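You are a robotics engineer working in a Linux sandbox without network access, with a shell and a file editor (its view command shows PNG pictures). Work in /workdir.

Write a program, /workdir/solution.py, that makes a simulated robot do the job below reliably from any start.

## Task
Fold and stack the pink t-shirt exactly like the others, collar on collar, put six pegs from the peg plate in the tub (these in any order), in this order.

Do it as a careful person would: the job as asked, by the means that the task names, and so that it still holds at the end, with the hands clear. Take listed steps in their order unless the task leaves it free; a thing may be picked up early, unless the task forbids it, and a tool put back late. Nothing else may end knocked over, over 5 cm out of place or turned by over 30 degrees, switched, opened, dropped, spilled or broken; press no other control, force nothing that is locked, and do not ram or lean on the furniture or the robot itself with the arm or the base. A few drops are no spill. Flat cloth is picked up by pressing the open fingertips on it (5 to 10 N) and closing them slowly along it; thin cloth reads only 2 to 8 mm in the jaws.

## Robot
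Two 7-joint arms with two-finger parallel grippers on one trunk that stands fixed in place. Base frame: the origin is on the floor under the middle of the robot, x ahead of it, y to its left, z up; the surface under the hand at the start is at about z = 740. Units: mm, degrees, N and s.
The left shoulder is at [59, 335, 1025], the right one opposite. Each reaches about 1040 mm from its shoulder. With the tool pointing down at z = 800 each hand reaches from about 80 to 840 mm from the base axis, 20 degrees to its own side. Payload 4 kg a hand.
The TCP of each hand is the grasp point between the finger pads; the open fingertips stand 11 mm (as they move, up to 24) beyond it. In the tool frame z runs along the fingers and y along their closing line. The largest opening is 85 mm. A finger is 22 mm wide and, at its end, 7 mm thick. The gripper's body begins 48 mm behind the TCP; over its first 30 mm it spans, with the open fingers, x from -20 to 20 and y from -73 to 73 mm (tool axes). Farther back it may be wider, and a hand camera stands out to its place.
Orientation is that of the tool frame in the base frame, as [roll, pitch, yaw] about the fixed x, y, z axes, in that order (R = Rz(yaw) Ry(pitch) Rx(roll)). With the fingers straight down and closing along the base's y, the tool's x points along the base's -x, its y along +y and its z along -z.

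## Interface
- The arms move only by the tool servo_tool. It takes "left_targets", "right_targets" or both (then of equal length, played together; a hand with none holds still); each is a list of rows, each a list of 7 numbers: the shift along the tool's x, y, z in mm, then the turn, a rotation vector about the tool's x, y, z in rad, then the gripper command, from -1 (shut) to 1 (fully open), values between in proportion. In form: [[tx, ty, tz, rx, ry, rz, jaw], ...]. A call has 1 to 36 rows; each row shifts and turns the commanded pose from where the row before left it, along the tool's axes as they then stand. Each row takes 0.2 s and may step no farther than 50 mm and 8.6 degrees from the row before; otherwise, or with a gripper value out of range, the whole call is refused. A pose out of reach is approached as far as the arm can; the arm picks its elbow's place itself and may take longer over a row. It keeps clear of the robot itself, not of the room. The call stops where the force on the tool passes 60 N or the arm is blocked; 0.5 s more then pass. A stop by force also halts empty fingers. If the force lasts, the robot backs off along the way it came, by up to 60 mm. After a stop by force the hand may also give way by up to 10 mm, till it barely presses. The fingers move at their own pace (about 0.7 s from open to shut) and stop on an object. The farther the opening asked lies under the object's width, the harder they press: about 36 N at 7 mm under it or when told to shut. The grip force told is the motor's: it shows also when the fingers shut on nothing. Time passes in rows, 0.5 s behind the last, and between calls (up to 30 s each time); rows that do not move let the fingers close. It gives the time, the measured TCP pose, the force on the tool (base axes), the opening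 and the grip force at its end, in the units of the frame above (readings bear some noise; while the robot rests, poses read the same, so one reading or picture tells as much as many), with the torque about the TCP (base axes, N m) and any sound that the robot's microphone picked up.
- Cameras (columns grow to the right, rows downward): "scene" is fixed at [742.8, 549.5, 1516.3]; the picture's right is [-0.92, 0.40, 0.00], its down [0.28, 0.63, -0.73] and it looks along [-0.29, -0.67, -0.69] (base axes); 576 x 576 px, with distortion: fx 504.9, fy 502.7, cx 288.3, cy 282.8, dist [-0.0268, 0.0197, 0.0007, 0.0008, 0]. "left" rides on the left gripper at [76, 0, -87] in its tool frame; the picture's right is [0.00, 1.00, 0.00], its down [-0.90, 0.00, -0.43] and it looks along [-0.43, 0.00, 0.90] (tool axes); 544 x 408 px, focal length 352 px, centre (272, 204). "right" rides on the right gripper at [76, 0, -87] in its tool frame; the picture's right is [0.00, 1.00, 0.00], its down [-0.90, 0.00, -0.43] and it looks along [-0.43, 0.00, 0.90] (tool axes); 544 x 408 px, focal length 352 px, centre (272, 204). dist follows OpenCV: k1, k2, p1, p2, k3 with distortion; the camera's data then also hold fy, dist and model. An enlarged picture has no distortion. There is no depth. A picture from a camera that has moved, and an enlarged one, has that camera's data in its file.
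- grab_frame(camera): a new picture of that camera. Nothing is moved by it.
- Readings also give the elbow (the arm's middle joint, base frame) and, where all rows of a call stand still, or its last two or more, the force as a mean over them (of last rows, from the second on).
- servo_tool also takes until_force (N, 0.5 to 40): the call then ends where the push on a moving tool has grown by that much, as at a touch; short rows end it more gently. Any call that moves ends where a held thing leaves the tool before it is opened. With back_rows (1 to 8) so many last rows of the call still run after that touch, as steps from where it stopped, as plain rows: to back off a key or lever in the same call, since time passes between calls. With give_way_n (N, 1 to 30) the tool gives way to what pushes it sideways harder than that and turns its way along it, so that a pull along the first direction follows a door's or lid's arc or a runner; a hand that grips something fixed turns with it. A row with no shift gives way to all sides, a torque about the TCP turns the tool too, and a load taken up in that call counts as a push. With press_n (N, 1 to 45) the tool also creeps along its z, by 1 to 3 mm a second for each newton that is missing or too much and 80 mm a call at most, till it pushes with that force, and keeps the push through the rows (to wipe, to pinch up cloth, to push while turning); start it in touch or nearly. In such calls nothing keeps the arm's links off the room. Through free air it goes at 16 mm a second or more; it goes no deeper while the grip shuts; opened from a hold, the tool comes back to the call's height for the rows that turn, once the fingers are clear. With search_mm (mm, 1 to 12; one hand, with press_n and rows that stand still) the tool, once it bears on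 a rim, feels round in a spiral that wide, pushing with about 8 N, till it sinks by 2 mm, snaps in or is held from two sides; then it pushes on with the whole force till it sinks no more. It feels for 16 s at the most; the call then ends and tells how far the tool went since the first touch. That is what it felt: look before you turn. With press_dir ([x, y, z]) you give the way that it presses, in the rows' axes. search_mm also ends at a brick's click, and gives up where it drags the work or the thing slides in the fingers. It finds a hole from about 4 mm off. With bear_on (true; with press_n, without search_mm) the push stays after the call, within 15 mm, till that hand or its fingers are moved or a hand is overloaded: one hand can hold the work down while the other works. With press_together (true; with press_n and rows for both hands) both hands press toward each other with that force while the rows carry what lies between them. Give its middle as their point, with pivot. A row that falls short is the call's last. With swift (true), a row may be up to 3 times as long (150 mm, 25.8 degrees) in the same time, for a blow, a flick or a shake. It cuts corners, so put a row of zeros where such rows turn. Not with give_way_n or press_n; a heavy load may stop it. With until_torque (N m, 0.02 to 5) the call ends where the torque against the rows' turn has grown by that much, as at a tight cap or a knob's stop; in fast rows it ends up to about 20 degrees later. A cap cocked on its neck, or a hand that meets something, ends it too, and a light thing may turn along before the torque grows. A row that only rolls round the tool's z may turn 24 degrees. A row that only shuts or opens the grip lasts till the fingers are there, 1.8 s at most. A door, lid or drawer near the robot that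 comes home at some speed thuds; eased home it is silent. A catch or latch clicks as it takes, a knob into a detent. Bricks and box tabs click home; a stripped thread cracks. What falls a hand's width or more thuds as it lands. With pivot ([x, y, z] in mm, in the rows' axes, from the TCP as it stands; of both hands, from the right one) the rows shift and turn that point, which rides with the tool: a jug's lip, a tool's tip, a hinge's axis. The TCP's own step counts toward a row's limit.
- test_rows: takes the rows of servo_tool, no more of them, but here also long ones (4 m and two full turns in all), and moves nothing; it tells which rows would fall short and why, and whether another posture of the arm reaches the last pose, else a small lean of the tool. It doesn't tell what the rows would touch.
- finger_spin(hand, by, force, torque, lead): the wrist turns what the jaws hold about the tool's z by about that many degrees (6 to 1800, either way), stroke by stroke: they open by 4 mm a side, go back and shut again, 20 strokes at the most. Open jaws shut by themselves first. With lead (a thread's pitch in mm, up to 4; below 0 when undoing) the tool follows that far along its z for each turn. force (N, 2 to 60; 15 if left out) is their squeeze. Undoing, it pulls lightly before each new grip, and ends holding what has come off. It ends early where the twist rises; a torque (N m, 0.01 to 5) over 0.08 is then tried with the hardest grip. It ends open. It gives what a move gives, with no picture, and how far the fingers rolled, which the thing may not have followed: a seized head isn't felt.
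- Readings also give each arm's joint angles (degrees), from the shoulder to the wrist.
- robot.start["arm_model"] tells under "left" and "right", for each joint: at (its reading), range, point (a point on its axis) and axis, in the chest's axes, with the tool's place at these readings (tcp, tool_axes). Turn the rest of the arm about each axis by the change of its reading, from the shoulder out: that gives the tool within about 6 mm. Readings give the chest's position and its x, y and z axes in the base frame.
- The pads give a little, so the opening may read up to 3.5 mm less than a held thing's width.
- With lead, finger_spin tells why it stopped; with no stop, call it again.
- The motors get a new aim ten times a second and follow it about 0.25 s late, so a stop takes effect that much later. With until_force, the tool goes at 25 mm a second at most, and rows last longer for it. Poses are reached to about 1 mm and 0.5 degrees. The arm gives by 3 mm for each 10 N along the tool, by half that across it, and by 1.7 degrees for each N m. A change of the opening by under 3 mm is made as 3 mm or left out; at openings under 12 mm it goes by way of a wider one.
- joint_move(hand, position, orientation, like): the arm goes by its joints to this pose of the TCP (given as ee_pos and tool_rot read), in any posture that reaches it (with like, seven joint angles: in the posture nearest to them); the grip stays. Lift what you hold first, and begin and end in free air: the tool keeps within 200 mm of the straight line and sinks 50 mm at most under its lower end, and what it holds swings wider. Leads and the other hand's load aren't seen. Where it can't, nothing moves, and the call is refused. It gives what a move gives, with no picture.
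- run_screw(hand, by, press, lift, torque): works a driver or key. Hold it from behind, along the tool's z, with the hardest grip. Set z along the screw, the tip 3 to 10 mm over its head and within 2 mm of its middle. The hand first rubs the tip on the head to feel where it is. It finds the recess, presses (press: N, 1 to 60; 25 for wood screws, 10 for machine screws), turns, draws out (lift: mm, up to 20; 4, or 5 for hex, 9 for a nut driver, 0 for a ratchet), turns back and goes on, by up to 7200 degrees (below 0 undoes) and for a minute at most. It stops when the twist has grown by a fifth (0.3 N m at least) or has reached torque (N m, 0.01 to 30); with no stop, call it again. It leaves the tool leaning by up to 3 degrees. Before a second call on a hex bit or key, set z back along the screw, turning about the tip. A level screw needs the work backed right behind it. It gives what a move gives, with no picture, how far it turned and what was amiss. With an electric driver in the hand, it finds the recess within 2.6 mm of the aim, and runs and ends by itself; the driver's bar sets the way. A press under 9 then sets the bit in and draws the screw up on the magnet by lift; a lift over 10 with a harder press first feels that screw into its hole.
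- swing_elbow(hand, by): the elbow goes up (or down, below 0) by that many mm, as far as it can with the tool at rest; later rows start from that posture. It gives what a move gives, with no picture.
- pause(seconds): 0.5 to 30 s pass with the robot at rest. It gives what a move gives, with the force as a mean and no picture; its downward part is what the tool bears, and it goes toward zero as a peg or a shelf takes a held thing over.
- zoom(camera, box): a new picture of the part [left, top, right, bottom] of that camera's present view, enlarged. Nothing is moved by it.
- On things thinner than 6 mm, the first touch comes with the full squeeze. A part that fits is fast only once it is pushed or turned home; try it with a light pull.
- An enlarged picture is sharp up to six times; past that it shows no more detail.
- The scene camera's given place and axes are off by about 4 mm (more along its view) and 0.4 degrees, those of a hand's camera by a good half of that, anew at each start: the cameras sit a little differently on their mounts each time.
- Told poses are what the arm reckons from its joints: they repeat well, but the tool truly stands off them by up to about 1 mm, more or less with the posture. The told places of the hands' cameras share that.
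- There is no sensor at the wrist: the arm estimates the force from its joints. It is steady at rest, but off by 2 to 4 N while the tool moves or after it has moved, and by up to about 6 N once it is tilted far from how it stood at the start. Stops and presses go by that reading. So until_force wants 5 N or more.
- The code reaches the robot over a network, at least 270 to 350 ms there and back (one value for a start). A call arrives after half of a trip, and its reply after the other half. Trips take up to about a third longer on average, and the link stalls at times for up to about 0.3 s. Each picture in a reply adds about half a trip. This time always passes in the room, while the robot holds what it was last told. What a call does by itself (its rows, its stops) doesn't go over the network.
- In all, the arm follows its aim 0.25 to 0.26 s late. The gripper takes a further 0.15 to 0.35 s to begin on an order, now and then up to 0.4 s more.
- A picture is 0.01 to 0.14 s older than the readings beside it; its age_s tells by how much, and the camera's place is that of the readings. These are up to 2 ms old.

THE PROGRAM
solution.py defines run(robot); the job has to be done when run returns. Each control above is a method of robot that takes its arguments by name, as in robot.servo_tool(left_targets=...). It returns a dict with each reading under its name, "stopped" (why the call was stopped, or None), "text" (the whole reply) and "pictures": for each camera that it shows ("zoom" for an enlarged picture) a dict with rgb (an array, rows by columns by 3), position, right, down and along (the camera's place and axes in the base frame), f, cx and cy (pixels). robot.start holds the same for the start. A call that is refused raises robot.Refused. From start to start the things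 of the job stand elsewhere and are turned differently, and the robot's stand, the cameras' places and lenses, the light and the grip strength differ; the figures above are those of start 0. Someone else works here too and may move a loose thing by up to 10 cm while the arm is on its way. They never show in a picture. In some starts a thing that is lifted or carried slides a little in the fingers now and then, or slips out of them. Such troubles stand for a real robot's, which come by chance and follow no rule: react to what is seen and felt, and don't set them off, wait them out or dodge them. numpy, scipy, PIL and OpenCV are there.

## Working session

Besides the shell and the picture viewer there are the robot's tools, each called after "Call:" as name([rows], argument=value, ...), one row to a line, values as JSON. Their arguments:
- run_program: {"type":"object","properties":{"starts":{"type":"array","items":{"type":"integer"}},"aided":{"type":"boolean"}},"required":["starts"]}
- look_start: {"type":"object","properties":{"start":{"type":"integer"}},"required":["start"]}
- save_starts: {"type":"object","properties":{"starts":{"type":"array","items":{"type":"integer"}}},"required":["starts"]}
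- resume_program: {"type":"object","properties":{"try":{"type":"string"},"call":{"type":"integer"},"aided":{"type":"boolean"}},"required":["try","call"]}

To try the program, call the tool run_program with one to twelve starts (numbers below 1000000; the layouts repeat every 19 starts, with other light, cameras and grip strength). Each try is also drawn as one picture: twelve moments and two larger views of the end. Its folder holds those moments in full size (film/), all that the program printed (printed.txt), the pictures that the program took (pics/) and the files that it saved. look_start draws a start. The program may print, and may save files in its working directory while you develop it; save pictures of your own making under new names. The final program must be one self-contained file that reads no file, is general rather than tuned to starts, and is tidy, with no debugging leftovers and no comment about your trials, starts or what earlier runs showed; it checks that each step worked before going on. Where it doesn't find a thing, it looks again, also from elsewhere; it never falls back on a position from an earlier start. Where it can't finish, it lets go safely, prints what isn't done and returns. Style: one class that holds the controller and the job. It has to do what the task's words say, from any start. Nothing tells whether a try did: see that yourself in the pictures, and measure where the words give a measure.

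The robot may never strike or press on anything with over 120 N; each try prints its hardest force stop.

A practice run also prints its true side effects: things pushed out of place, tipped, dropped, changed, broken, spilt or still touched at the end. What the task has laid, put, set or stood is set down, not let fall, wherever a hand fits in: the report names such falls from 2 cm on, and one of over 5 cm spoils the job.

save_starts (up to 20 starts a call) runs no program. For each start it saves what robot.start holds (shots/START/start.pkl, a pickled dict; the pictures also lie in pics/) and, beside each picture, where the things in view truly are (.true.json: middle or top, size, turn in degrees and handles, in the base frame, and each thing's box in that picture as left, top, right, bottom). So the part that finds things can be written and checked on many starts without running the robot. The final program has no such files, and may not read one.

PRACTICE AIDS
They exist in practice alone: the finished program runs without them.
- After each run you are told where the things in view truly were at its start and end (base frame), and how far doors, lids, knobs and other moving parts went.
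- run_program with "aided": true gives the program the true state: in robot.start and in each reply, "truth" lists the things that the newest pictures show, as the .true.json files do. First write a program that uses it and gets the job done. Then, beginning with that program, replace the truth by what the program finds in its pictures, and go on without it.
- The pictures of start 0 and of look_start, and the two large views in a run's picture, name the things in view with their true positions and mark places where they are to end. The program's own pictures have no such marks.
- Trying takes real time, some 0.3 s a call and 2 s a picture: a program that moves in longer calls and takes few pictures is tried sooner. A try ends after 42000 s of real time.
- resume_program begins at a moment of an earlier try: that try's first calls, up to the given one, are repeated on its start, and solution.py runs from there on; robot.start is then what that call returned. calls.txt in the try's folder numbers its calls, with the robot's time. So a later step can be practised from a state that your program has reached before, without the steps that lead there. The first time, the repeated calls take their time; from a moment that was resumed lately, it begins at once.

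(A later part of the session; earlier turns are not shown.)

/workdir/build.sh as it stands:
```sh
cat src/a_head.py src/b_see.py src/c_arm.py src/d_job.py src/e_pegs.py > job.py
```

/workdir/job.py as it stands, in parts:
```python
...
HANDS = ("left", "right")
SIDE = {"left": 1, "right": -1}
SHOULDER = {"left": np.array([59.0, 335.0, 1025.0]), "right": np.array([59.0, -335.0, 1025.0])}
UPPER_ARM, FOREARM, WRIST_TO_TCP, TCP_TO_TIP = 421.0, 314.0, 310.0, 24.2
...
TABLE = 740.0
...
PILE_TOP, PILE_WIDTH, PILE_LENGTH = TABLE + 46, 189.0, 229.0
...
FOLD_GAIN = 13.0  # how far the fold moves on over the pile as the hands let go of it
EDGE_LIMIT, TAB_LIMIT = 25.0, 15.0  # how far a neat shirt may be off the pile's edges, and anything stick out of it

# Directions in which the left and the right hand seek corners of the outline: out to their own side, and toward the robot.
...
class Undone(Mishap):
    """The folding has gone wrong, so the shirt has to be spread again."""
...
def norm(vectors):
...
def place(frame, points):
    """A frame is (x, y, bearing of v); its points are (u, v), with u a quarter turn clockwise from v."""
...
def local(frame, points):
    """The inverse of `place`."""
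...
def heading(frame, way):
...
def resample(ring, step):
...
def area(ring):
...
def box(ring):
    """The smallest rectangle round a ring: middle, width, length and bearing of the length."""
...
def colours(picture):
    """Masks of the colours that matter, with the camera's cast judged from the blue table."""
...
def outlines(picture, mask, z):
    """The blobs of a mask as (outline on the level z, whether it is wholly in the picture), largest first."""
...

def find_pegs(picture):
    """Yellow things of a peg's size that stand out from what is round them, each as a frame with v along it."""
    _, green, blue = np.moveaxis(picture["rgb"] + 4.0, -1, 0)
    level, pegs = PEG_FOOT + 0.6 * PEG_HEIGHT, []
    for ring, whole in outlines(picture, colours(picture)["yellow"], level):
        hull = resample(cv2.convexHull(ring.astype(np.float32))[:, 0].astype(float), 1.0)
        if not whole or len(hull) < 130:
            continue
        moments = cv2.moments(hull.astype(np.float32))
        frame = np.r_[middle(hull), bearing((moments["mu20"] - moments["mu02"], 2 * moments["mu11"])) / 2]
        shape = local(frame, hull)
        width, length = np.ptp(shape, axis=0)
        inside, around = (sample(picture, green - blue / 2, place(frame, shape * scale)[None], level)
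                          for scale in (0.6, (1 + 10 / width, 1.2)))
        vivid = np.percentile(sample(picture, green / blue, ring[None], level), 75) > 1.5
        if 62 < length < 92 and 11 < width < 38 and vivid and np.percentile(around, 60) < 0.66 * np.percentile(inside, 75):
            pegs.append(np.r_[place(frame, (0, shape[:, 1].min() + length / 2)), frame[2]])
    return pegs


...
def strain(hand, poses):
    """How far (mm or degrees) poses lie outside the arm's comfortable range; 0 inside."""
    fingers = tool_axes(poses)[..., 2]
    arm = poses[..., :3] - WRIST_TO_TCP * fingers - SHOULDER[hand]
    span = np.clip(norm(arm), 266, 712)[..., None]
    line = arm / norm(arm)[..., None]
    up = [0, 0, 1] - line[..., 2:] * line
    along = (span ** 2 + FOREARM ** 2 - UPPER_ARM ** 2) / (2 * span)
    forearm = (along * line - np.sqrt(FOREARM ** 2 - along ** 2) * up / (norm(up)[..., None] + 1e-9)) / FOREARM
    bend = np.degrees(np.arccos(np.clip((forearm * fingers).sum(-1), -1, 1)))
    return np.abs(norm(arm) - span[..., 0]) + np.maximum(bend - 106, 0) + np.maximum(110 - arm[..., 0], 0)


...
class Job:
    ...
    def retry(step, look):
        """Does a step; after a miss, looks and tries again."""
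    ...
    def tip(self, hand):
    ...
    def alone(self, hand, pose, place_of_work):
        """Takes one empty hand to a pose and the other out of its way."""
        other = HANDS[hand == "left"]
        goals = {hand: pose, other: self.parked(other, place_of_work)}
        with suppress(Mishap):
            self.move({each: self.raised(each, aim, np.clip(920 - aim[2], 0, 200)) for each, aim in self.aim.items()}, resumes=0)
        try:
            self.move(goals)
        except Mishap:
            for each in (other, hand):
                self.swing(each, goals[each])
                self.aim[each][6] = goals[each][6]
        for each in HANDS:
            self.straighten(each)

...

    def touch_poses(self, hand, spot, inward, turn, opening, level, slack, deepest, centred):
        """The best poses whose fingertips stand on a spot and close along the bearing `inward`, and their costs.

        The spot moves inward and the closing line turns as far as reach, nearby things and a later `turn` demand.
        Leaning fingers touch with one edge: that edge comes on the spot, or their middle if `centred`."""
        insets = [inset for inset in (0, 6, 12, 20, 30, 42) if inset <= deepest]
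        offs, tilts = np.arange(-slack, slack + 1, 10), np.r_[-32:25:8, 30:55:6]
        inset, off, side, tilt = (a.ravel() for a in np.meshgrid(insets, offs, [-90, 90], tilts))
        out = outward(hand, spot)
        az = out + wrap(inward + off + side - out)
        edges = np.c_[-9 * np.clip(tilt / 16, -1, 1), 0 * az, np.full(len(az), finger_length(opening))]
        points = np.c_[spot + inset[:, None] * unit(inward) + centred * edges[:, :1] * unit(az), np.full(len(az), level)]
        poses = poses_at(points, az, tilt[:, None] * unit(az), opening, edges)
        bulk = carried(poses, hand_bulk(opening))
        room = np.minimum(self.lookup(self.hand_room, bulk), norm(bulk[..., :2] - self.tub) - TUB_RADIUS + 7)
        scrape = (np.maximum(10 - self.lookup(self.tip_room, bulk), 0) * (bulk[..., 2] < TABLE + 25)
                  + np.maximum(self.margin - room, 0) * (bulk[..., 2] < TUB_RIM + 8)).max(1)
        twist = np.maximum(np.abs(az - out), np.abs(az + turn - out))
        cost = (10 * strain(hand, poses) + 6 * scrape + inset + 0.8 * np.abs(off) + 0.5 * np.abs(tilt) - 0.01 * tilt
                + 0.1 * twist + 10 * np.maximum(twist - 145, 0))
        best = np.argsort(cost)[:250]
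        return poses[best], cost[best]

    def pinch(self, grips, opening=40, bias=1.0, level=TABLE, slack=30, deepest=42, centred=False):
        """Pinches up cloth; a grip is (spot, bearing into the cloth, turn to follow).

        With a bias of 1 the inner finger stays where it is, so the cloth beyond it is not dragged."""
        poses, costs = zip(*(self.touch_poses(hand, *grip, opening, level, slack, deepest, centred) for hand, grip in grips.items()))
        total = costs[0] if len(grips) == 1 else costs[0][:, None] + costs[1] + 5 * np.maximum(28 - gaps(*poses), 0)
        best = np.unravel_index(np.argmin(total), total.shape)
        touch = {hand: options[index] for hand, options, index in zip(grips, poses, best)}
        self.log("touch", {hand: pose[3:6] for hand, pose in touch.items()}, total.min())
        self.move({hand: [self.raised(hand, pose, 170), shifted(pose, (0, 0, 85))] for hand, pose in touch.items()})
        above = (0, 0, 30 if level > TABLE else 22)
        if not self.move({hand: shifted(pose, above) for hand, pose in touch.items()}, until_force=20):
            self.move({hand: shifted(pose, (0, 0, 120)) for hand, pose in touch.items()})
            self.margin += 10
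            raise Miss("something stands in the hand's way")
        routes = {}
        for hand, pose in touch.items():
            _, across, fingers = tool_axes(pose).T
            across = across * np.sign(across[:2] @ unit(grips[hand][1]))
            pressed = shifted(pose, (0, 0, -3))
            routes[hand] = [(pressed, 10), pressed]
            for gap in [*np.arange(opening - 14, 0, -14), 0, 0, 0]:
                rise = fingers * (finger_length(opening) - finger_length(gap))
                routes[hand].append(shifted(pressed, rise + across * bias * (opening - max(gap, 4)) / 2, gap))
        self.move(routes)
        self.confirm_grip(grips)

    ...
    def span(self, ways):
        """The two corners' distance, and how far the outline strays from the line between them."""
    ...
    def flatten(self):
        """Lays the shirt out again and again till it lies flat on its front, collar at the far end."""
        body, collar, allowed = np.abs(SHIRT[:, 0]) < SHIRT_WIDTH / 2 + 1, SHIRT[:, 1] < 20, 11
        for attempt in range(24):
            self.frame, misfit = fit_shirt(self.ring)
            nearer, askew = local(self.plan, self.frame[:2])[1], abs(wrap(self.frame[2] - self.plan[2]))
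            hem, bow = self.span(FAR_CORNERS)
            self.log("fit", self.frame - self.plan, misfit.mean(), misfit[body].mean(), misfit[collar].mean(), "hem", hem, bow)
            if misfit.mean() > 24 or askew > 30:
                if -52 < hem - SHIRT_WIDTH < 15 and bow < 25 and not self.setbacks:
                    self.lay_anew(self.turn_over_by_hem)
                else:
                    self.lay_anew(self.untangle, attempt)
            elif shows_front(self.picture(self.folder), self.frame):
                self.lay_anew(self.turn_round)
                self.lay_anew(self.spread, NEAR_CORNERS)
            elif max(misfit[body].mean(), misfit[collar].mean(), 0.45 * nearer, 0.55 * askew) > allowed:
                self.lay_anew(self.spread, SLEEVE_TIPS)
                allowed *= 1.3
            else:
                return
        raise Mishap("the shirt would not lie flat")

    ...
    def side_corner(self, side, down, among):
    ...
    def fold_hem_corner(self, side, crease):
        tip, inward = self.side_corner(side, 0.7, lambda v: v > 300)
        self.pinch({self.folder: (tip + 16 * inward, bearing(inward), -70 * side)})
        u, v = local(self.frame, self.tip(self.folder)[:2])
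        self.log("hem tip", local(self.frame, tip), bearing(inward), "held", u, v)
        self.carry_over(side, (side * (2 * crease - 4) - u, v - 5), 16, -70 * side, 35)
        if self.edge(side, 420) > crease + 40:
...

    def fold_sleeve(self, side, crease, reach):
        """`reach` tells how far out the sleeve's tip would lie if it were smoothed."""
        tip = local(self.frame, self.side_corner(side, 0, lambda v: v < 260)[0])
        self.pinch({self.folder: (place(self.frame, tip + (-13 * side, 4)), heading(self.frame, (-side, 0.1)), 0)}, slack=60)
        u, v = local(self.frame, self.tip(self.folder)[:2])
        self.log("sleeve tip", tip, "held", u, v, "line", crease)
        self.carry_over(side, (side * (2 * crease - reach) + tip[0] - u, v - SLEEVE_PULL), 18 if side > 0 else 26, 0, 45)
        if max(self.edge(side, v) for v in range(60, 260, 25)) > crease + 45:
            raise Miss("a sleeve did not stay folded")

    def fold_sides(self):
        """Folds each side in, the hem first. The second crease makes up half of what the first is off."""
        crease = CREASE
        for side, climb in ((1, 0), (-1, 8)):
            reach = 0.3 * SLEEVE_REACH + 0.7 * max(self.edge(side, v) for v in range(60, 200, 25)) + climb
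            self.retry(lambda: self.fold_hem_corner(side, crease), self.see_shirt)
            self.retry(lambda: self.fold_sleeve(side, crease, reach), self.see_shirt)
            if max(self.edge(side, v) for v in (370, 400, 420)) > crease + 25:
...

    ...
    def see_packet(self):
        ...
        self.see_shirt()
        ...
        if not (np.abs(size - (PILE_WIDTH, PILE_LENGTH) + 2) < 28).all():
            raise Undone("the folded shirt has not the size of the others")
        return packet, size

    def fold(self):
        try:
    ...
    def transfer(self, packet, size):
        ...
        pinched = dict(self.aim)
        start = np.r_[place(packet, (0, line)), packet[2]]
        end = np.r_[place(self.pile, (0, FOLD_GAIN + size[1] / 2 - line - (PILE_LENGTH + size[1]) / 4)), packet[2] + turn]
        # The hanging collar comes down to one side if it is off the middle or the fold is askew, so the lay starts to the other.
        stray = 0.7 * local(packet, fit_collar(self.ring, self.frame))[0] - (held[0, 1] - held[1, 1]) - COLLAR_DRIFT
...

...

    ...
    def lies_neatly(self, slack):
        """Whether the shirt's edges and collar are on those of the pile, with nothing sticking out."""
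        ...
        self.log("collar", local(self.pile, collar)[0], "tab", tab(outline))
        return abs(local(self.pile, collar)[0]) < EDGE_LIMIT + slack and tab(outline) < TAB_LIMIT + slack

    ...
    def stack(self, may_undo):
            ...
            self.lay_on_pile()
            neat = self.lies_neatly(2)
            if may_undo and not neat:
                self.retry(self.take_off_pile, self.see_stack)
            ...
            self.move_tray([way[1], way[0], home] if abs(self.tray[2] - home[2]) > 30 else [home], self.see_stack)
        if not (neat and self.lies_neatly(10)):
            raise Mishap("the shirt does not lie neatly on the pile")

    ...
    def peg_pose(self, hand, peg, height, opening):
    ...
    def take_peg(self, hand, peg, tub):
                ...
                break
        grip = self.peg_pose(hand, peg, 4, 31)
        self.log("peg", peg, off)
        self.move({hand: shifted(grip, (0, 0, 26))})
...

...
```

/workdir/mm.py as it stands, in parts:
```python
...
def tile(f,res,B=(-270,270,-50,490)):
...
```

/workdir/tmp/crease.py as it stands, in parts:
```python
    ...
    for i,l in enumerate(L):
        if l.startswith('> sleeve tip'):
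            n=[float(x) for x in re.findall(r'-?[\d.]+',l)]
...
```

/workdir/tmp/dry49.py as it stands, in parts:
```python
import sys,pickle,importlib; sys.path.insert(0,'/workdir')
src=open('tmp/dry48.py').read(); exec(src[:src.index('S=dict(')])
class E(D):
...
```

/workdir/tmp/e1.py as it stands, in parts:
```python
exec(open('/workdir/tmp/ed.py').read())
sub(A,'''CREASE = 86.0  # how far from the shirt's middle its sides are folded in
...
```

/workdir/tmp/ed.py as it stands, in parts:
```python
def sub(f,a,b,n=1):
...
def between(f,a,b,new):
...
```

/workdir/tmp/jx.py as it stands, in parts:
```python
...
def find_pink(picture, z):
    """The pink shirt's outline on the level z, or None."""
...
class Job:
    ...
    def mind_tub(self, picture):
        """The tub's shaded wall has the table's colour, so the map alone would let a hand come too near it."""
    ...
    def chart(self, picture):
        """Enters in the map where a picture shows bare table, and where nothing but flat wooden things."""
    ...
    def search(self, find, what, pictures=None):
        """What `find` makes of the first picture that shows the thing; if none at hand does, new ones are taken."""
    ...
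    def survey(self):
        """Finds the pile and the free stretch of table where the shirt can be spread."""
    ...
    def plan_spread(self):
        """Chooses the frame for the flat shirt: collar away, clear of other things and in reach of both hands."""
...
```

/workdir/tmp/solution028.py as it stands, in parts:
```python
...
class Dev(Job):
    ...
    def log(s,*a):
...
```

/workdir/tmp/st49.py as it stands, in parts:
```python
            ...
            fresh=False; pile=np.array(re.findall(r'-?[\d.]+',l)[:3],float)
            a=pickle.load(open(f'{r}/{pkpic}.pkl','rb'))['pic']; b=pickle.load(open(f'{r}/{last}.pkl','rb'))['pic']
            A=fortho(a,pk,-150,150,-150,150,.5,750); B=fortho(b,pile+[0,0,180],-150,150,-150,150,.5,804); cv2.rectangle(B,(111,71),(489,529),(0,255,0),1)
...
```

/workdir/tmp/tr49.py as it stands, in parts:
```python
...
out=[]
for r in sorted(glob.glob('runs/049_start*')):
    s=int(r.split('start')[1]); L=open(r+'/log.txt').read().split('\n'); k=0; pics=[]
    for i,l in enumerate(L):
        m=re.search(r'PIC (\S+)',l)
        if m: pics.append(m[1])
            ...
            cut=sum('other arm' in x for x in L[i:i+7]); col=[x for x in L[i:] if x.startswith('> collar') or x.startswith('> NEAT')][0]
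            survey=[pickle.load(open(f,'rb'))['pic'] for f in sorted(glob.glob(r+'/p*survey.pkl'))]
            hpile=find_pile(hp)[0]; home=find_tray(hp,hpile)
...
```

```bash
cd /workdir && cat > tmp/hemreg.py <<'E'
import re,glob,numpy as np
num=lambda l:[float(x) for x in re.findall(r'-?\d+\.?\d*',l)]
H=[];S=[]
for f in sorted(glob.glob('runs/0[2-4][0-9]_start*/log.txt')):
    run=int(f[5:8])
    if run<25: continue
    L=[l for l in open(f) if re.match(r'> (hem tip|sleeve tip|edges)',l)]
    for i in range(len(L)-3):
        if L[i].startswith('> hem tip') and L[i+1].startswith('> edges') and L[i+2].startswith('> sleeve') and L[i+3].startswith('> edges'):
            h,e1,s,e2=map(num,L[i:i+4])
            if len(h)<5: continue
            H.append([run,int(re.search(r'start(\d+)',f)[1]),np.sign(h[0]),abs(h[0]),abs(h[3]),s[4],e1[4],e2[4],abs(s[0]),s[1],abs(s[2]),e2[0],e2[1],e2[2]])
H=np.array(H); np.save('tmp/H.npy',H); print(len(H))
for side in (1,-1):
    A=H[H[:,2]==side]; A=A[np.argsort(A[:,3])]
    print('side',side)
    for a in A: print('%d %d L%d hemtip %3d held %3d crease %2d -> %+3d %+3d | sleeve %3d v%3d held %3d -> %+3d %+3d %+3d'%(a[0],a[1],a[1]%19,a[3],a[4],a[5],a[6]-a[5],a[7]-a[5],a[8],a[9],a[10],*(a[11:]-a[5])))
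E
python3 tmp/hemreg.py
```

```text
103
side 1
25 272 L6 hemtip 128 held  95 crease 88 ->  +1  -7 | sleeve 200 v 96 held 169 -> +23 +11  -3
49 1018 L11 hemtip 134 held 115 crease 88 ->  +0  -5 | sleeve 186 v 78 held 113 -> +13  +4 +18
49 1011 L4 hemtip 136 held 112 crease 88 ->  -1 -20 | sleeve 206 v100 held 175 ->  -1  -3 -10
25 291 L6 hemtip 140 held 112 crease 88 -> -11 -13 | sleeve 190 v 96 held 158 ->  -2  -4  -3
28 305 L1 hemtip 141 held 112 crease 88 ->  +4  -5 | sleeve 239 v131 held 207 ->  -5  -1  +0
49 1011 L4 hemtip 141 held 111 crease 88 ->  -7 -20 | sleeve 197 v110 held 166 -> -55 -52 -39
28 322 L18 hemtip 141 held 116 crease 88 ->  -7 -17 | sleeve 240 v128 held 209 ->  -9 -11 -16
25 297 L12 hemtip 143 held 112 crease 88 ->  +4 +12 | sleeve 195 v125 held 164 ->  +0  +3  +7
49 1094 L11 hemtip 143 held 116 crease 88 ->  -6 -10 | sleeve 175 v 70 held 113 -> +15 +14  +9
25 293 L8 hemtip 143 held 114 crease 88 ->  +4 -12 | sleeve 198 v 88 held 166 ->  +1  -2  -8
28 315 L11 hemtip 143 held 121 crease 88 ->  -6 -19 | sleeve 235 v128 held 204 ->  -2  -3  -3
49 1013 L6 hemtip 144 held 124 crease 88 ->  -4 -13 | sleeve 226 v102 held 165 ->  -7 -12 -17
49 1011 L4 hemtip 144 held 113 crease 88 ->  -4  -9 | sleeve 190 v105 held 159 ->  -5  -5  -3
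49 1047 L2 hemtip 145 held 114 crease 88 -> -13 -13 | sleeve 189 v113 held 158 -> -11  -7  -5
49 1021 L14 hemtip 145 held 116 crease 88 ->  -7  -8 | sleeve 221 v147 held 189 ->  +8 +12 +12
40 893006 L6 hemtip 145 held 128 crease 88 ->  -7 -33 | sleeve 224 v150 held 193 ->  -2 -12 -15
48 1018 L11 hemtip 145 held 118 crease 88 -> -11 -40 | sleeve 197 v 92 held 163 ->  -6 -12 -18
28 329 L6 hemtip 146 held 117 crease 88 ->  -6  -7 | sleeve 218 v149 held 187 ->  -4  +1  +3
49 1048 L3 hemtip 146 held 113 crease 88 -> -11 -14 | sleeve 225 v152 held 194 -> -10  -5  -4
41 407 L8 hemtip 146 held 120 crease 88 ->  +6  +3 | sleeve 235 v128 held 198 ->  +8  +7  +7
49 1013 L6 hemtip 147 held 123 crease 88 ->  -1  -3 | sleeve 240 v131 held 209 ->  +3  +5  +4
49 1013 L6 hemtip 147 held 123 crease 88 ->  +5  -7 | sleeve 210 v100 held 148 ->  +6  +0  -7
41 406 L7 hemtip 147 held 119 crease 88 ->  -1  -6 | sleeve 224 v145 held 193 ->  -3  +0  +1
49 1018 L11 hemtip 148 held 121 crease 88 ->  +1  -8 | sleeve 200 v103 held 149 ->  -9  -6  -3
28 316 L12 hemtip 148 held 118 crease 88 ->  -2  -3 | sleeve 233 v130 held 196 ->  +3  +0  -1
41 407 L8 hemtip 148 held 121 crease 88 ->  +3 -13 | sleeve 234 v133 held 203 ->  +0  -4  -8
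25 289 L4 hemtip 150 held 122 crease 88 ->  -5  -9 | sleeve 231 v142 held 200 ->  +4  +5  +2
25 302 L17 hemtip 150 held 121 crease 88 ->  +1  +0 | sleeve 218 v164 held 187 ->  -3  +2  +5
28 307 L3 hemtip 150 held 128 crease 88 ->  -1  -4 | sleeve 237 v137 held 206 ->  +1  +2  +2
25 268 L2 hemtip 150 held 124 crease 88 ->  -9  -7 | sleeve 233 v136 held 201 ->  +0  -1  -1
25 277 L11 hemtip 151 held 123 crease 88 ->  +0 -20 | sleeve 194 v 88 held 164 ->  -4  -6  -8
41 411 L12 hemtip 151 held 126 crease 88 ->  +2  -4 | sleeve 239 v125 held 201 ->  +5  +2  +2
41 408 L9 hemtip 151 held 128 crease 88 ->  +0 -19 | sleeve 243 v122 held 212 ->  -3  -9 -10
49 1051 L6 hemtip 151 held 127 crease 88 ->  -6 -17 | sleeve 158 v154 held 128 ->  -5  -6 -11
25 266 L0 hemtip 151 held 126 crease 88 ->  -8 -12 | sleeve 191 v143 held 160 ->  +1  +3  +1
28 310 L6 hemtip 152 held 129 crease 88 ->  +2 -13 | sleeve 231 v126 held 200 ->  +4  +3  -1
28 311 L7 hemtip 152 held 130 crease 88 ->  -6  -9 | sleeve 231 v141 held 200 ->  -4  -4  -8
25 296 L11 hemtip 153 held 128 crease 88 ->  -1 -10 | sleeve 223 v143 held 192 ->  -6  -5  -6
37 123457 L14 hemtip 153 held 128 crease 88 ->  -1 -10 | sleeve 198 v101 held 161 ->  +1  -1  -3
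25 276 L10 hemtip 153 held 122 crease 88 ->  -9  -8 | sleeve 221 v148 held 190 ->  -3  +0  +0
49 1047 L2 hemtip 153 held 125 crease 88 ->  -7 -10 | sleeve 220 v151 held 184 ->  -7  -5  -5
49 1041 L15 hemtip 153 held 122 crease 88 -> -11 -13 | sleeve 185 v110 held 154 ->  -3  -1  +1
49 1047 L2 hemtip 154 held 121 crease 88 -> -11 -12 | sleeve 185 v 97 held 148 ->  -6  -7  -8
28 313 L9 hemtip 154 held 125 crease 88 ->  -9 -14 | sleeve 198 v114 held 168 ->  -8  -6  -6
28 321 L17 hemtip 154 held 129 crease 88 -> -11 -11 | sleeve 222 v151 held 191 ->  -1  +3  +3
41 411 L12 hemtip 154 held 121 crease 88 -> -14 -12 | sleeve 186 v107 held 155 ->  -8  -8  -1
28 309 L5 hemtip 155 held 131 crease 88 ->  -5  -5 | sleeve 227 v145 held 195 ->  -3  +0  +1
28 334 L11 hemtip 157 held 123 crease 88 ->  -2  -1 | sleeve 224 v149 held 193 ->  +7 +11 +12
25 281 L15 hemtip 158 held 127 crease 88 ->  +2  +2 | sleeve 231 v140 held 200 ->  +3  +5  +4
41 414 L15 hemtip 158 held 133 crease 88 ->  +0  -3 | sleeve 234 v144 held 204 ->  -3  +0  +1
41 412 L13 hemtip 159 held 132 crease 88 ->  -5  -8 | sleeve 228 v144 held 196 ->  -3  -1  +2
49 1065 L1 hemtip 159 held 126 crease 88 -> -11 -11 | sleeve 183 v122 held 152 -> -10  -5  +0
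side -1
25 268 L2 hemtip 136 held 106 crease 89 -> +31 -22 | sleeve 225 v118 held 194 ->  -7  -7 -10
28 322 L18 hemtip 138 held 110 crease 95 -> +14  -9 | sleeve 240 v124 held 209 ->  -1  -2  -4
25 289 L4 hemtip 141 held 108 crease 87 -> +16 -26 | sleeve 246 v106 held 215 ->  -2  -5 -11
49 1013 L6 hemtip 141 held 118 crease 87 ->  +3  -1 | sleeve 218 v134 held 187 ->  -1  -1  +1
41 414 L15 hemtip 142 held 122 crease 89 ->  +4 -30 | sleeve 240 v125 held 209 ->  -6  -9 -12
37 123457 L14 hemtip 142 held 119 crease 90 ->  +3  -8 | sleeve 236 v133 held 205 ->  -4  -1  +0
41 407 L8 hemtip 144 held 117 crease 92 ->  +0  -8 | sleeve 237 v132 held 186 ->  -2  -3  -8
49 1051 L6 hemtip 145 held 118 crease 93 ->  +6 -19 | sleeve 239 v116 held 207 ->  +5  +1  -4
41 412 L13 hemtip 146 held 119 crease 89 -> +10 -24 | sleeve 240 v107 held 209 ->  -1  -8 -11
28 334 L11 hemtip 146 held 122 crease 84 ->  +4 -21 | sleeve 222 v114 held 191 ->  -5  -8 -10
40 893006 L6 hemtip 147 held 120 crease 95 -> +10 -30 | sleeve 207 v 95 held 176 ->  -2  -5 -12
49 1094 L11 hemtip 149 held 125 crease 83 ->  +0  -6 | sleeve 239 v137 held 208 ->  -1  +0  +1
49 1011 L4 hemtip 149 held 121 crease 92 ->  +4 -19 | sleeve 231 v123 held 200 ->  -4  -8 -11
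28 311 L7 hemtip 150 held 122 crease 92 ->  +7 -11 | sleeve 242 v111 held 210 ->  +4  +1  -1
25 276 L10 hemtip 151 held 125 crease 89 -> +12 -18 | sleeve 221 v138 held 190 ->  -6  -8  -8
49 1011 L4 hemtip 151 held 122 crease 96 ->  +5 -10 | sleeve 238 v118 held 207 ->  +1  -4  -7
49 1065 L1 hemtip 152 held 124 crease 91 -> +14 -15 | sleeve 239 v125 held 208 ->  -1  -2  -5
28 309 L5 hemtip 152 held 121 crease 89 ->  -8  -8 | sleeve 224 v150 held 193 -> -11  -5  -5
25 302 L17 hemtip 152 held 125 crease 88 ->  +9  -8 | sleeve 230 v118 held 199 ->  -2  +0  -2
25 296 L11 hemtip 152 held 131 crease 92 -> +12  -5 | sleeve 210 v101 held 178 ->  +5  +2  +1
28 313 L9 hemtip 153 held 121 crease 92 -> +12 -17 | sleeve 240 v116 held 209 ->  +6  +0  -3
41 411 L12 hemtip 153 held 125 crease 88 -> +11  -7 | sleeve 247 v120 held 187 ->  +3  -1  -2
41 408 L9 hemtip 154 held 127 crease 94 ->  +3  -5 | sleeve 239 v124 held 208 ->  +0  -2  -4
49 1013 L6 hemtip 154 held 124 crease 90 ->  -1  -7 | sleeve 218 v137 held 186 -> -12  -8  -6
41 411 L12 hemtip 155 held 128 crease 91 -> +13 -11 | sleeve 210 v101 held 179 ->  +0  -1  +0
25 293 L8 hemtip 156 held 129 crease 91 ->  +8  +4 | sleeve 234 v134 held 203 ->  +5  +3  +4
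28 315 L11 hemtip 157 held 135 crease 90 ->  +4  -1 | sleeve 232 v127 held 201 ->  +1  +0  -3
25 266 L0 hemtip 157 held 132 crease 88 -> +12  +6 | sleeve 233 v117 held 202 -> +13 +12 +10
49 1021 L14 hemtip 157 held 133 crease 83 ->  +0  +0 | sleeve 211 v157 held 180 ->  -3  -1  +1
49 1011 L4 hemtip 157 held 127 crease 92 -> +11 -34 | sleeve 220 v 91 held 189 -> -11 -13 -16
49 1047 L2 hemtip 157 held 128 crease 93 ->  +9  +3 | sleeve 231 v121 held 200 ->  +9  +6  +5
25 277 L11 hemtip 157 held 125 crease 93 ->  +3  +1 | sleeve 232 v132 held 201 ->  -2  -2  -4
49 1041 L15 hemtip 157 held 130 crease 89 ->  +5  -2 | sleeve 238 v140 held 207 ->  +0  +1  +0
28 310 L6 hemtip 158 held 133 crease 88 ->  +3  -4 | sleeve 225 v131 held 194 ->  +0  -1  +0
25 272 L6 hemtip 158 held 133 crease 85 ->  +2  -2 | sleeve 194 v 98 held 162 ->  -5  -4  -3
25 281 L15 hemtip 158 held 131 crease 87 ->  +6  +3 | sleeve 234 v141 held 204 ->  +0  +2  +2
41 407 L8 hemtip 158 held 128 crease 86 ->  -9  -8 | sleeve 230 v152 held 199 -> -10  -8  -5
49 1018 L11 hemtip 158 held 132 crease 82 ->  -2  -4 | sleeve 221 v131 held 189 -> +14 +11  +7
49 1013 L6 hemtip 158 held 133 crease 96 ->  +3 -12 | sleeve 239 v120 held 187 ->  -3  -2  -4
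28 316 L12 hemtip 159 held 128 crease 89 ->  +1  -8 | sleeve 211 v121 held 180 ->  +2  +3  +1
28 307 L3 hemtip 159 held 134 crease 89 ->  +5  -7 | sleeve 222 v127 held 191 -> -11  -5  -4
25 297 L12 hemtip 159 held 130 crease 87 ->  +6  +1 | sleeve 244 v124 held 213 ->  +2  -1  -3
49 1048 L3 hemtip 160 held 130 crease 92 ->  +1  -1 | sleeve 229 v134 held 193 ->  +0  -1  +1
48 1018 L11 hemtip 160 held 134 crease 96 ->  +4  -7 | sleeve 233 v119 held 202 ->  +8  +0  -4
28 321 L17 hemtip 160 held 134 crease 88 ->  +4  +2 | sleeve 224 v150 held 192 ->  -4  -2  +1
49 1047 L2 hemtip 160 held 134 crease 93 ->  +8  -2 | sleeve 237 v123 held 200 ->  +3  +5  +3
49 1018 L11 hemtip 160 held 134 crease 92 ->  +8  +3 | sleeve 221 v134 held 189 ->  -4  -3  -4
28 305 L1 hemtip 161 held 131 crease 89 ->  +5 -14 | sleeve 232 v134 held 195 ->  +0  -1  -4
25 291 L6 hemtip 163 held 137 crease 91 ->  +7  +4 | sleeve 237 v135 held 194 ->  +5  +4  +4
28 329 L6 hemtip 165 held 137 crease 88 ->  -1  -1 | sleeve 231 v153 held 200 ->  -3  -2  -1
41 406 L7 hemtip 165 held 132 crease 89 ->  -2  -5 | sleeve 210 v134 held 179 -> -11  -7  -8
```

```bash
cd /workdir && python3 - <<'E'
from mm import *
rows=[]
for s,ns in ((1011,('40_dev','41_fold','42_fold')),(1018,('11_dev','12_fold','13_fold')),(1094,('14_dev','15_fold','16_fold'))):
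    ims=[tile(f'runs/049_start{s}/p{n}.pkl',.8,(-140,280,-40,260)) for n in ns]; rows.append(np.hstack(ims))
cv2.imwrite('tmp/v.png',np.vstack(rows))
E
```

```text
(no output)
```

View /workdir/tmp/v.png

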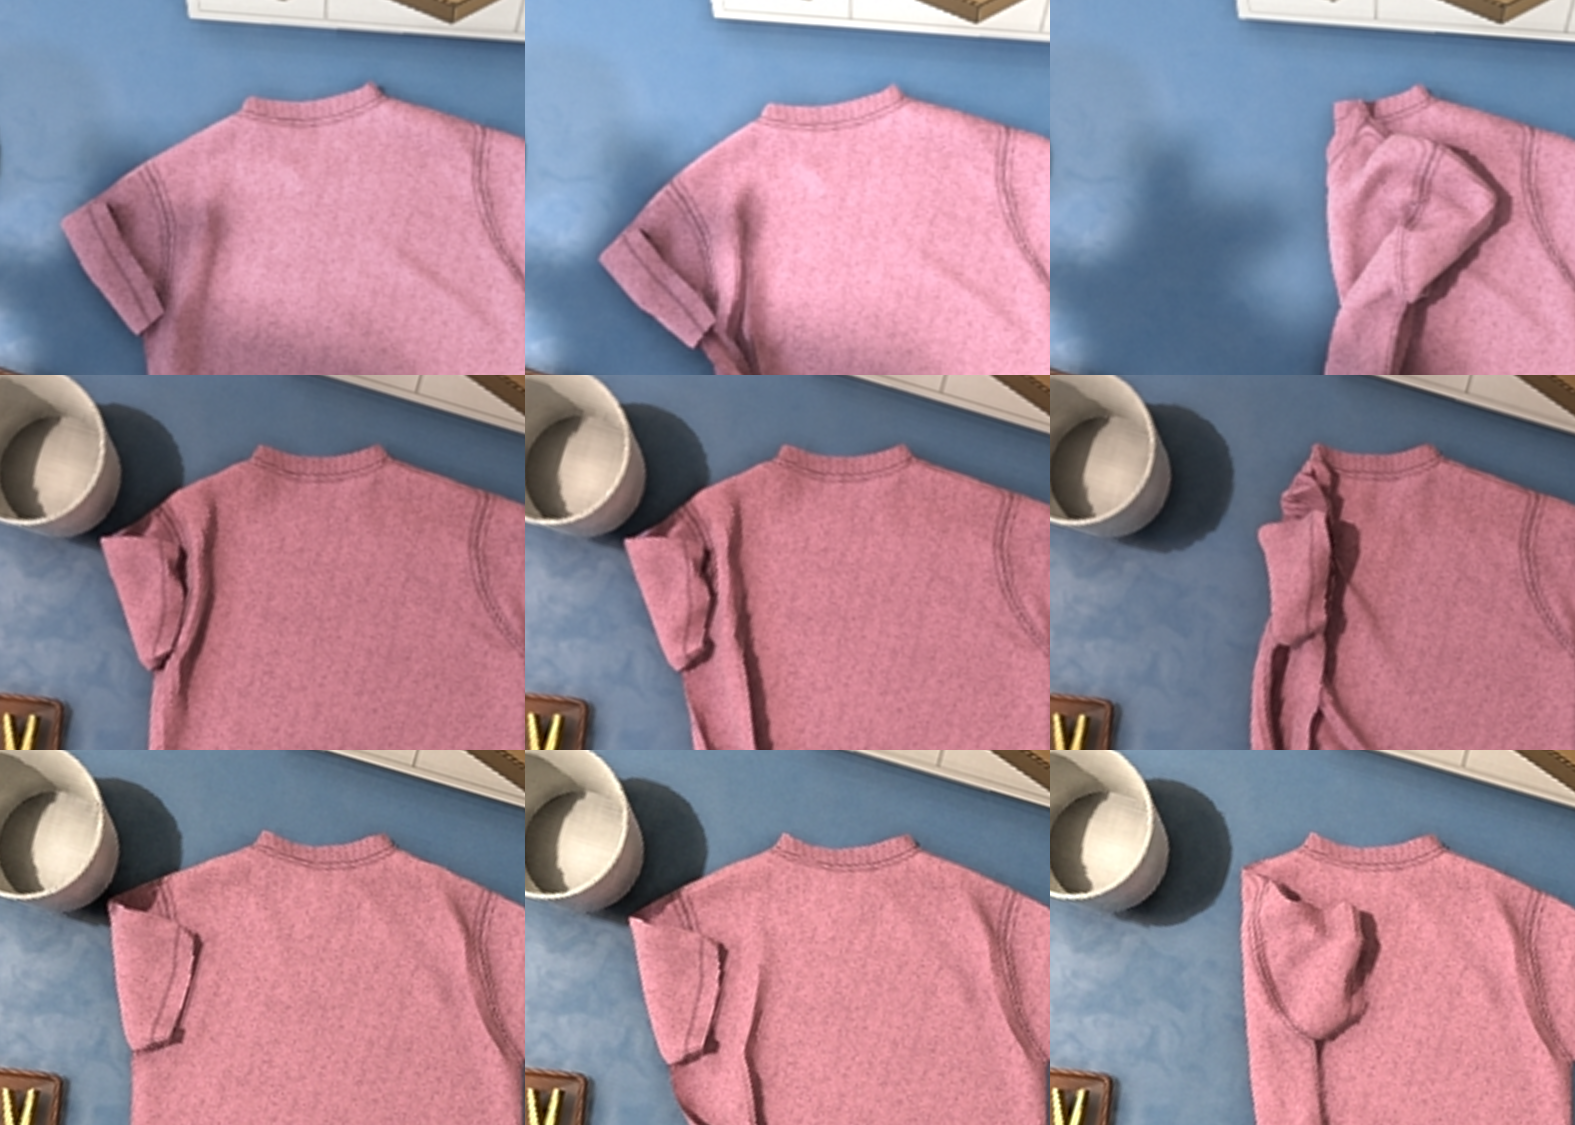

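```bash
cd /workdir && cat tmp/ed.py && cp -r src tmp/src_v6 && cp job.py tmp/job_v6.py && cat > tmp/e49.py <<'E'
exec(open('tmp/ed.py').read())
# wrist clear of the other arm
sub(C,'''    return np.abs(norm(arm) - span[..., 0]) + np.maximum(bend - 106, 0) + np.maximum(110 - arm[..., 0], 0)
''','''    from_other_arm = norm((arm + SHOULDER[hand] - SHOULDER[OTHER[hand]])[..., :2])
    cramped = np.maximum(110 - arm[..., 0], 0) + np.maximum(180 - from_other_arm, 0)
    return np.abs(norm(arm) - span[..., 0]) + np.maximum(bend - 106, 0) + cramped
''')
sub(A,'''SIDE = {"left": 1, "right": -1}
''','''SIDE, OTHER = {"left": 1, "right": -1}, {"left": "right", "right": "left"}
''')
sub(C,'''other = HANDS[hand == "left"]''','''other = OTHER[hand]''')
# pinch options
sub(D,'''    def touch_poses(self, hand, spot, inward, turn, opening, level, slack, deepest, centred):''',
'''    def touch_poses(self, hand, spot, inward, turn, opening=40, level=TABLE, slack=30, deepest=42, centred=False):''')
sub(D,'''    def pinch(self, grips, opening=40, bias=1.0, level=TABLE, slack=30, deepest=42, centred=False):''',
'''    def pinch(self, grips, opening=40, level=TABLE, bias=1.0, **limits):''')
sub(D,'''*grip, opening, level, slack, deepest, centred) for''','''*grip, opening, level, **limits) for''')
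between(D,'''    def fold_sleeve(''','''        u, v = local(self.frame, self.tip(self.folder)[:2])
        self.log("sleeve tip"''','''    def fold_sleeve(self, side, crease, reach):
        """Takes the sleeve by its tip, or lower down if something tall stands there.

        `reach` tells how far out the tip would lie if the sleeve were smoothed."""
        tip, *lower = (local(self.frame, self.side_corner(side, 0, lambda v: (top < v) & (v < 260))[0]) for top in (0, 110, 145))

        def grip(at):
            return place(self.frame, at + (-13 * side, 4)), heading(self.frame, (-side, 0.1)), 0

        def cost(at):
            return self.touch_poses(self.folder, *grip(at), slack=60)[1][0] + 0.3 * norm(at - tip)

        self.pinch({self.folder: grip(min([tip, *lower], key=cost))}, slack=60)
''')
sub(D,'''            self.retry(lambda: self.fold_hem_corner(side, crease), self.see_shirt)
            self.retry(lambda: self.fold_sleeve''','''            with suppress(Miss):  # a corner that flops back is drawn over by the sleeve, and checked again then
                self.retry(lambda: self.fold_hem_corner(side, crease), self.see_shirt)
            self.retry(lambda: self.fold_sleeve''')
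sub(D,'''            raise Undone("the folded shirt has not the size of the others")
''','''            raise Undone("the folded shirt has not the size of the others")
        if abs(local(packet, self.frame[:2])[0]) > COLLAR_LIMIT:
            raise Undone("the collar is not in the middle of the folded shirt")
''')
sub(D,'''        end = np.r_[place(self.pile, (0, FOLD_GAIN + size[1] / 2 - line - (PILE_LENGTH + size[1]) / 4)), packet[2] + turn]
''','''        length = PILE_LENGTH + 1.5 * (size[1] - PACKET_LENGTH)  # a loose fold pulls out as it hangs
        end = np.r_[place(self.pile, (0, FOLD_GAIN + size[1] / 2 - line - length / 2)), packet[2] + turn]
''')
sub(A,'''EDGE_LIMIT, TAB_LIMIT = 25.0, 15.0  # how far a neat shirt may be off the pile's edges, and anything stick out of it
''','''PACKET_LENGTH = 222.0  # a shirt folded to this length comes to lie just as long as the pile
# How far a neat shirt may be off the pile's edges, its collar off the middle, and anything stick out of it.
EDGE_LIMIT, COLLAR_LIMIT, TAB_LIMIT = 25.0, 25.0, 15.0
''')
sub(D,'''abs(local(self.pile, collar)[0]) < EDGE_LIMIT + slack''','''abs(local(self.pile, collar)[0]) < COLLAR_LIMIT + slack''')
sub(D,'''for attempt in range(24):''','''for attempt in range(40):''')
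sub(D,'''            neat = self.lies_neatly(2)
            if may_undo and not neat:''','''            if may_undo and not self.lies_neatly(2):''')
sub(D,'''        if not (neat and self.lies_neatly(10)):''','''        if not self.lies_neatly(10):''')
# pegs that touch
sub(B,'''def find_pegs(picture):''','''def strips(ring):
    """Pegs that touch make one blob. This cuts its outline into parts as wide as one peg."""
    centre, width, length, along = box(ring)
    if length > 100:
        width, along = length, along + 90
    count = max(round(width / 29), 1)
    index = np.clip((local(np.r_[centre, along], ring)[:, 0] / width + 0.5) * count, 0, count - 1).astype(int)
    return [ring[index == k] for k in np.unique(index)]


def find_pegs(picture):''')
sub(B,'''    for ring, whole in outlines(picture, colours(picture)["yellow"], level):
        hull = resample(cv2.convexHull(ring.astype(np.float32))[:, 0].astype(float), 1.0)
        if not whole or len(hull) < 130:
            continue
''','''    for ring in chain(*(strips(blob) for blob, whole in outlines(picture, colours(picture)["yellow"], level) if whole)):
        hull = resample(cv2.convexHull(ring.astype(np.float32))[:, 0].astype(float), 1.0)
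        if len(hull) < 130 or area(hull) < 400:
            continue
''')
sub(E,'''        grip = self.peg_pose(hand, peg, 4, 31)
''','''        beside = [u for u, v in local(peg, np.array(seen)[:, :2]) if 10 < abs(u) < 34 and abs(v) < 45]
        aside = np.clip(sum(0.6 * (u - 34 * np.sign(u)) for u in beside), -6, 6)  # keeps a finger off a close neighbour
        grip = self.peg_pose(hand, np.r_[place(peg, (aside, 0)), peg[2]], 4, 31)
''')
E
python3 tmp/e49.py && sh build.sh && python3 -c "import job" && diff <(cat tmp/job_v6.py) job.py | head -150
```

```text
def sub(f,a,b,n=1):
    s=open(f).read(); assert s.count(a)>=1,(f,a)
    if n==1: assert s.count(a)==1,(f,a,s.count(a))
    open(f,'w').write(s.replace(a,b))
def between(f,a,b,new):
    s=open(f).read(); i=s.index(a); j=s.index(b,i) if b else len(s); open(f,'w').write(s[:i]+new+s[j:])
A,B,C,D,E=[f'/workdir/src/{x}.py' for x in ('a_head','b_see','c_arm','d_job','e_pegs')]
21c21
< SIDE = {"left": 1, "right": -1}
---
> SIDE, OTHER = {"left": 1, "right": -1}, {"left": "right", "right": "left"}
50c50,52
< EDGE_LIMIT, TAB_LIMIT = 25.0, 15.0  # how far a neat shirt may be off the pile's edges, and anything stick out of it
---
> PACKET_LENGTH = 222.0  # a shirt folded to this length comes to lie just as long as the pile
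> # How far a neat shirt may be off the pile's edges, its collar off the middle, and anything stick out of it.
> EDGE_LIMIT, COLLAR_LIMIT, TAB_LIMIT = 25.0, 25.0, 15.0
290a293,302
> def strips(ring):
>     """Pegs that touch make one blob. This cuts its outline into parts as wide as one peg."""
>     centre, width, length, along = box(ring)
>     if length > 100:
>         width, along = length, along + 90
>     count = max(round(width / 29), 1)
>     index = np.clip((local(np.r_[centre, along], ring)[:, 0] / width + 0.5) * count, 0, count - 1).astype(int)
>     return [ring[index == k] for k in np.unique(index)]
> 
> 
295c307
<     for ring, whole in outlines(picture, colours(picture)["yellow"], level):
---
>     for ring in chain(*(strips(blob) for blob, whole in outlines(picture, colours(picture)["yellow"], level) if whole)):
297c309
<         if not whole or len(hull) < 130:
---
>         if len(hull) < 130 or area(hull) < 400:
340c352,354
<     return np.abs(norm(arm) - span[..., 0]) + np.maximum(bend - 106, 0) + np.maximum(110 - arm[..., 0], 0)
---
>     from_other_arm = norm((arm + SHOULDER[hand] - SHOULDER[OTHER[hand]])[..., :2])
>     cramped = np.maximum(110 - arm[..., 0], 0) + np.maximum(180 - from_other_arm, 0)
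>     return np.abs(norm(arm) - span[..., 0]) + np.maximum(bend - 106, 0) + cramped
537c551
<         other = HANDS[hand == "left"]
---
>         other = OTHER[hand]
678c692
<     def touch_poses(self, hand, spot, inward, turn, opening, level, slack, deepest, centred):
---
>     def touch_poses(self, hand, spot, inward, turn, opening=40, level=TABLE, slack=30, deepest=42, centred=False):
701c715
<     def pinch(self, grips, opening=40, bias=1.0, level=TABLE, slack=30, deepest=42, centred=False):
---
>     def pinch(self, grips, opening=40, level=TABLE, bias=1.0, **limits):
705c719
<         poses, costs = zip(*(self.touch_poses(hand, *grip, opening, level, slack, deepest, centred) for hand, grip in grips.items()))
---
>         poses, costs = zip(*(self.touch_poses(hand, *grip, opening, level, **limits) for hand, grip in grips.items()))
889c903
<         for attempt in range(24):
---
>         for attempt in range(40):
946,948c960,971
<         """`reach` tells how far out the sleeve's tip would lie if it were smoothed."""
<         tip = local(self.frame, self.side_corner(side, 0, lambda v: v < 260)[0])
<         self.pinch({self.folder: (place(self.frame, tip + (-13 * side, 4)), heading(self.frame, (-side, 0.1)), 0)}, slack=60)
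---
>         """Takes the sleeve by its tip, or lower down if something tall stands there.
> 
>         `reach` tells how far out the tip would lie if the sleeve were smoothed."""
>         tip, *lower = (local(self.frame, self.side_corner(side, 0, lambda v: (top < v) & (v < 260))[0]) for top in (0, 110, 145))
> 
>         def grip(at):
>             return place(self.frame, at + (-13 * side, 4)), heading(self.frame, (-side, 0.1)), 0
> 
>         def cost(at):
>             return self.touch_poses(self.folder, *grip(at), slack=60)[1][0] + 0.3 * norm(at - tip)
> 
>         self.pinch({self.folder: grip(min([tip, *lower], key=cost))}, slack=60)
960c983,984
<             self.retry(lambda: self.fold_hem_corner(side, crease), self.see_shirt)
---
>             with suppress(Miss):  # a corner that flops back is drawn over by the sleeve, and checked again then
>                 self.retry(lambda: self.fold_hem_corner(side, crease), self.see_shirt)
1003a1028,1029
>         if abs(local(packet, self.frame[:2])[0]) > COLLAR_LIMIT:
>             raise Undone("the collar is not in the middle of the folded shirt")
1137c1163,1164
<         end = np.r_[place(self.pile, (0, FOLD_GAIN + size[1] / 2 - line - (PILE_LENGTH + size[1]) / 4)), packet[2] + turn]
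---
>         length = PILE_LENGTH + 1.5 * (size[1] - PACKET_LENGTH)  # a loose fold pulls out as it hangs
>         end = np.r_[place(self.pile, (0, FOLD_GAIN + size[1] / 2 - line - length / 2)), packet[2] + turn]
1221c1248
<         return abs(local(self.pile, collar)[0]) < EDGE_LIMIT + slack and tab(outline) < TAB_LIMIT + slack
---
>         return abs(local(self.pile, collar)[0]) < COLLAR_LIMIT + slack and tab(outline) < TAB_LIMIT + slack
1243,1244c1270
<             neat = self.lies_neatly(2)
<             if may_undo and not neat:
---
>             if may_undo and not self.lies_neatly(2):
1254c1280
<         if not (neat and self.lies_neatly(10)):
---
>         if not self.lies_neatly(10):
1307c1333,1335
<         grip = self.peg_pose(hand, peg, 4, 31)
---
>         beside = [u for u, v in local(peg, np.array(seen)[:, :2]) if 10 < abs(u) < 34 and abs(v) < 45]
>         aside = np.clip(sum(0.6 * (u - 34 * np.sign(u)) for u in beside), -6, 6)  # keeps a finger off a close neighbour
>         grip = self.peg_pose(hand, np.r_[place(peg, (aside, 0)), peg[2]], 4, 31)
```

```bash
cd /workdir && cat > tmp/sl49.py <<'E'
import sys,pickle,importlib,glob,re; sys.path.insert(0,'/workdir'); sys.argv.append('job')
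src=open('tmp/dry48.py').read(); exec(src[:src.index('S=dict(')])
class E(D):
    def carry_over(s,side,target,*a): s.target=target; raise KeyError
for r in sorted(glob.glob('runs/049_start*')+glob.glob('runs/041_start*')+glob.glob('runs/028_start*')+glob.glob('runs/025_start*')):
    L=open(r+'/log.txt').read().split('\n'); j=None
    for i,l in enumerate(L):
        m=re.search(r'PIC (\S+)',l)
        if m: last=m[1]
        if l.startswith('> sleeve tip'):
            if j is None:
                j=E()
                for f in sorted(glob.glob(r+'/p*survey.pkl')): j.chart(pickle.load(open(f,'rb'))['pic'])
                j.plan_spread()
            d=pickle.load(open(f'{r}/{last}.pkl','rb')); j.frame=d['frame']; j.ring=find_pink(d['pic'],TABLE+6); j.mind_tub(d['pic']); j.L=[]
            old=[float(x) for x in re.findall(r'-?\d+\.?\d*',l)]; side=int(np.sign(old[0]))
            try: j.fold_sleeve(side,88,abs(old[0])+10)
            except KeyError: pass
            t=[x for x in j.L if x[0]=='sleeve tip'][0]
            if abs(t[3]-old[2])+abs(t[4]-old[3])>14: print(r[5:],'L',int(r.split('start')[1])%19,'tip',old[:2],'held',old[2:4],'->',round(t[3]),round(t[4]),'cost',round(j.L[0][2]),j.L[0][1][j.folder].round())
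E
python3 tmp/sl49.py job
```

```text
025_start268 L 2 tip [233.0, 136.0] held [201.0, 135.0] -> 195 144 cost 21 [-9. 36. -6.]
025_start272 L 6 tip [200.0, 96.0] held [169.0, 102.0] -> 164 116 cost 0 [5. 0. 0.]
025_start272 L 6 tip [-194.0, 98.0] held [-162.0, 99.0] -> -161 116 cost 4 [16.  0.  0.]
025_start277 L 11 tip [194.0, 88.0] held [164.0, 83.0] -> 160 107 cost 10 [11. 16.  3.]
025_start291 L 6 tip [190.0, 96.0] held [158.0, 93.0] -> 153 108 cost 8 [ 3. 16.  1.]
025_start293 L 8 tip [198.0, 88.0] held [166.0, 87.0] -> 157 112 cost 7 [1. 8. 0.]
025_start297 L 12 tip [195.0, 125.0] held [164.0, 123.0] -> 152 143 cost 11 [-4. 16. -1.]
028_start305 L 1 tip [239.0, 131.0] held [207.0, 129.0] -> 199 144 cost 21 [-8. 36. -5.]
028_start305 L 1 tip [-232.0, 134.0] held [-195.0, 140.0] -> -191 151 cost 3 [3. 0. 0.]
028_start311 L 7 tip [231.0, 141.0] held [200.0, 140.0] -> 194 148 cost 35 [-8. 48. -7.]
028_start316 L 12 tip [233.0, 130.0] held [196.0, 129.0] -> 197 144 cost 21 [-7. 36. -4.]
028_start322 L 18 tip [240.0, 128.0] held [209.0, 131.0] -> 201 152 cost 5 [-1.  0. -0.]
041_start407 L 8 tip [234.0, 133.0] held [203.0, 130.0] -> 198 143 cost 16 [-4. 24. -2.]
041_start407 L 8 tip [235.0, 128.0] held [198.0, 128.0] -> 199 144 cost 22 [-5. 36. -3.]
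041_start408 L 9 tip [243.0, 122.0] held [212.0, 118.0] -> 201 144 cost 21 [-6. 36. -4.]
041_start411 L 12 tip [239.0, 125.0] held [201.0, 125.0] -> 203 143 cost 21 [-6. 36. -4.]
041_start411 L 12 tip [-247.0, 120.0] held [-187.0, 129.0] -> -181 153 cost 23 [5. 0. 0.]
049_start1013 L 6 tip [210.0, 100.0] held [148.0, 102.0] -> 161 147 cost 4 [0. 8. 0.]
049_start1013 L 6 tip [226.0, 102.0] held [165.0, 105.0] -> 175 148 cost 8 [7. 0. 0.]
049_start1013 L 6 tip [-239.0, 120.0] held [-187.0, 127.0] -> -183 152 cost 10 [8. 0. 0.]
049_start1018 L 11 tip [186.0, 78.0] held [113.0, 81.0] -> 144 112 cost 5 [11.  8.  2.]
049_start1018 L 11 tip [200.0, 103.0] held [149.0, 104.0] -> 150 147 cost 5 [4. 8. 1.]
049_start1018 L 11 tip [-221.0, 134.0] held [-189.0, 136.0] -> -184 151 cost 5 [15.  0.  0.]
049_start1094 L 11 tip [175.0, 70.0] held [113.0, 71.0] -> 135 116 cost 1 [10.  0.  0.]
```

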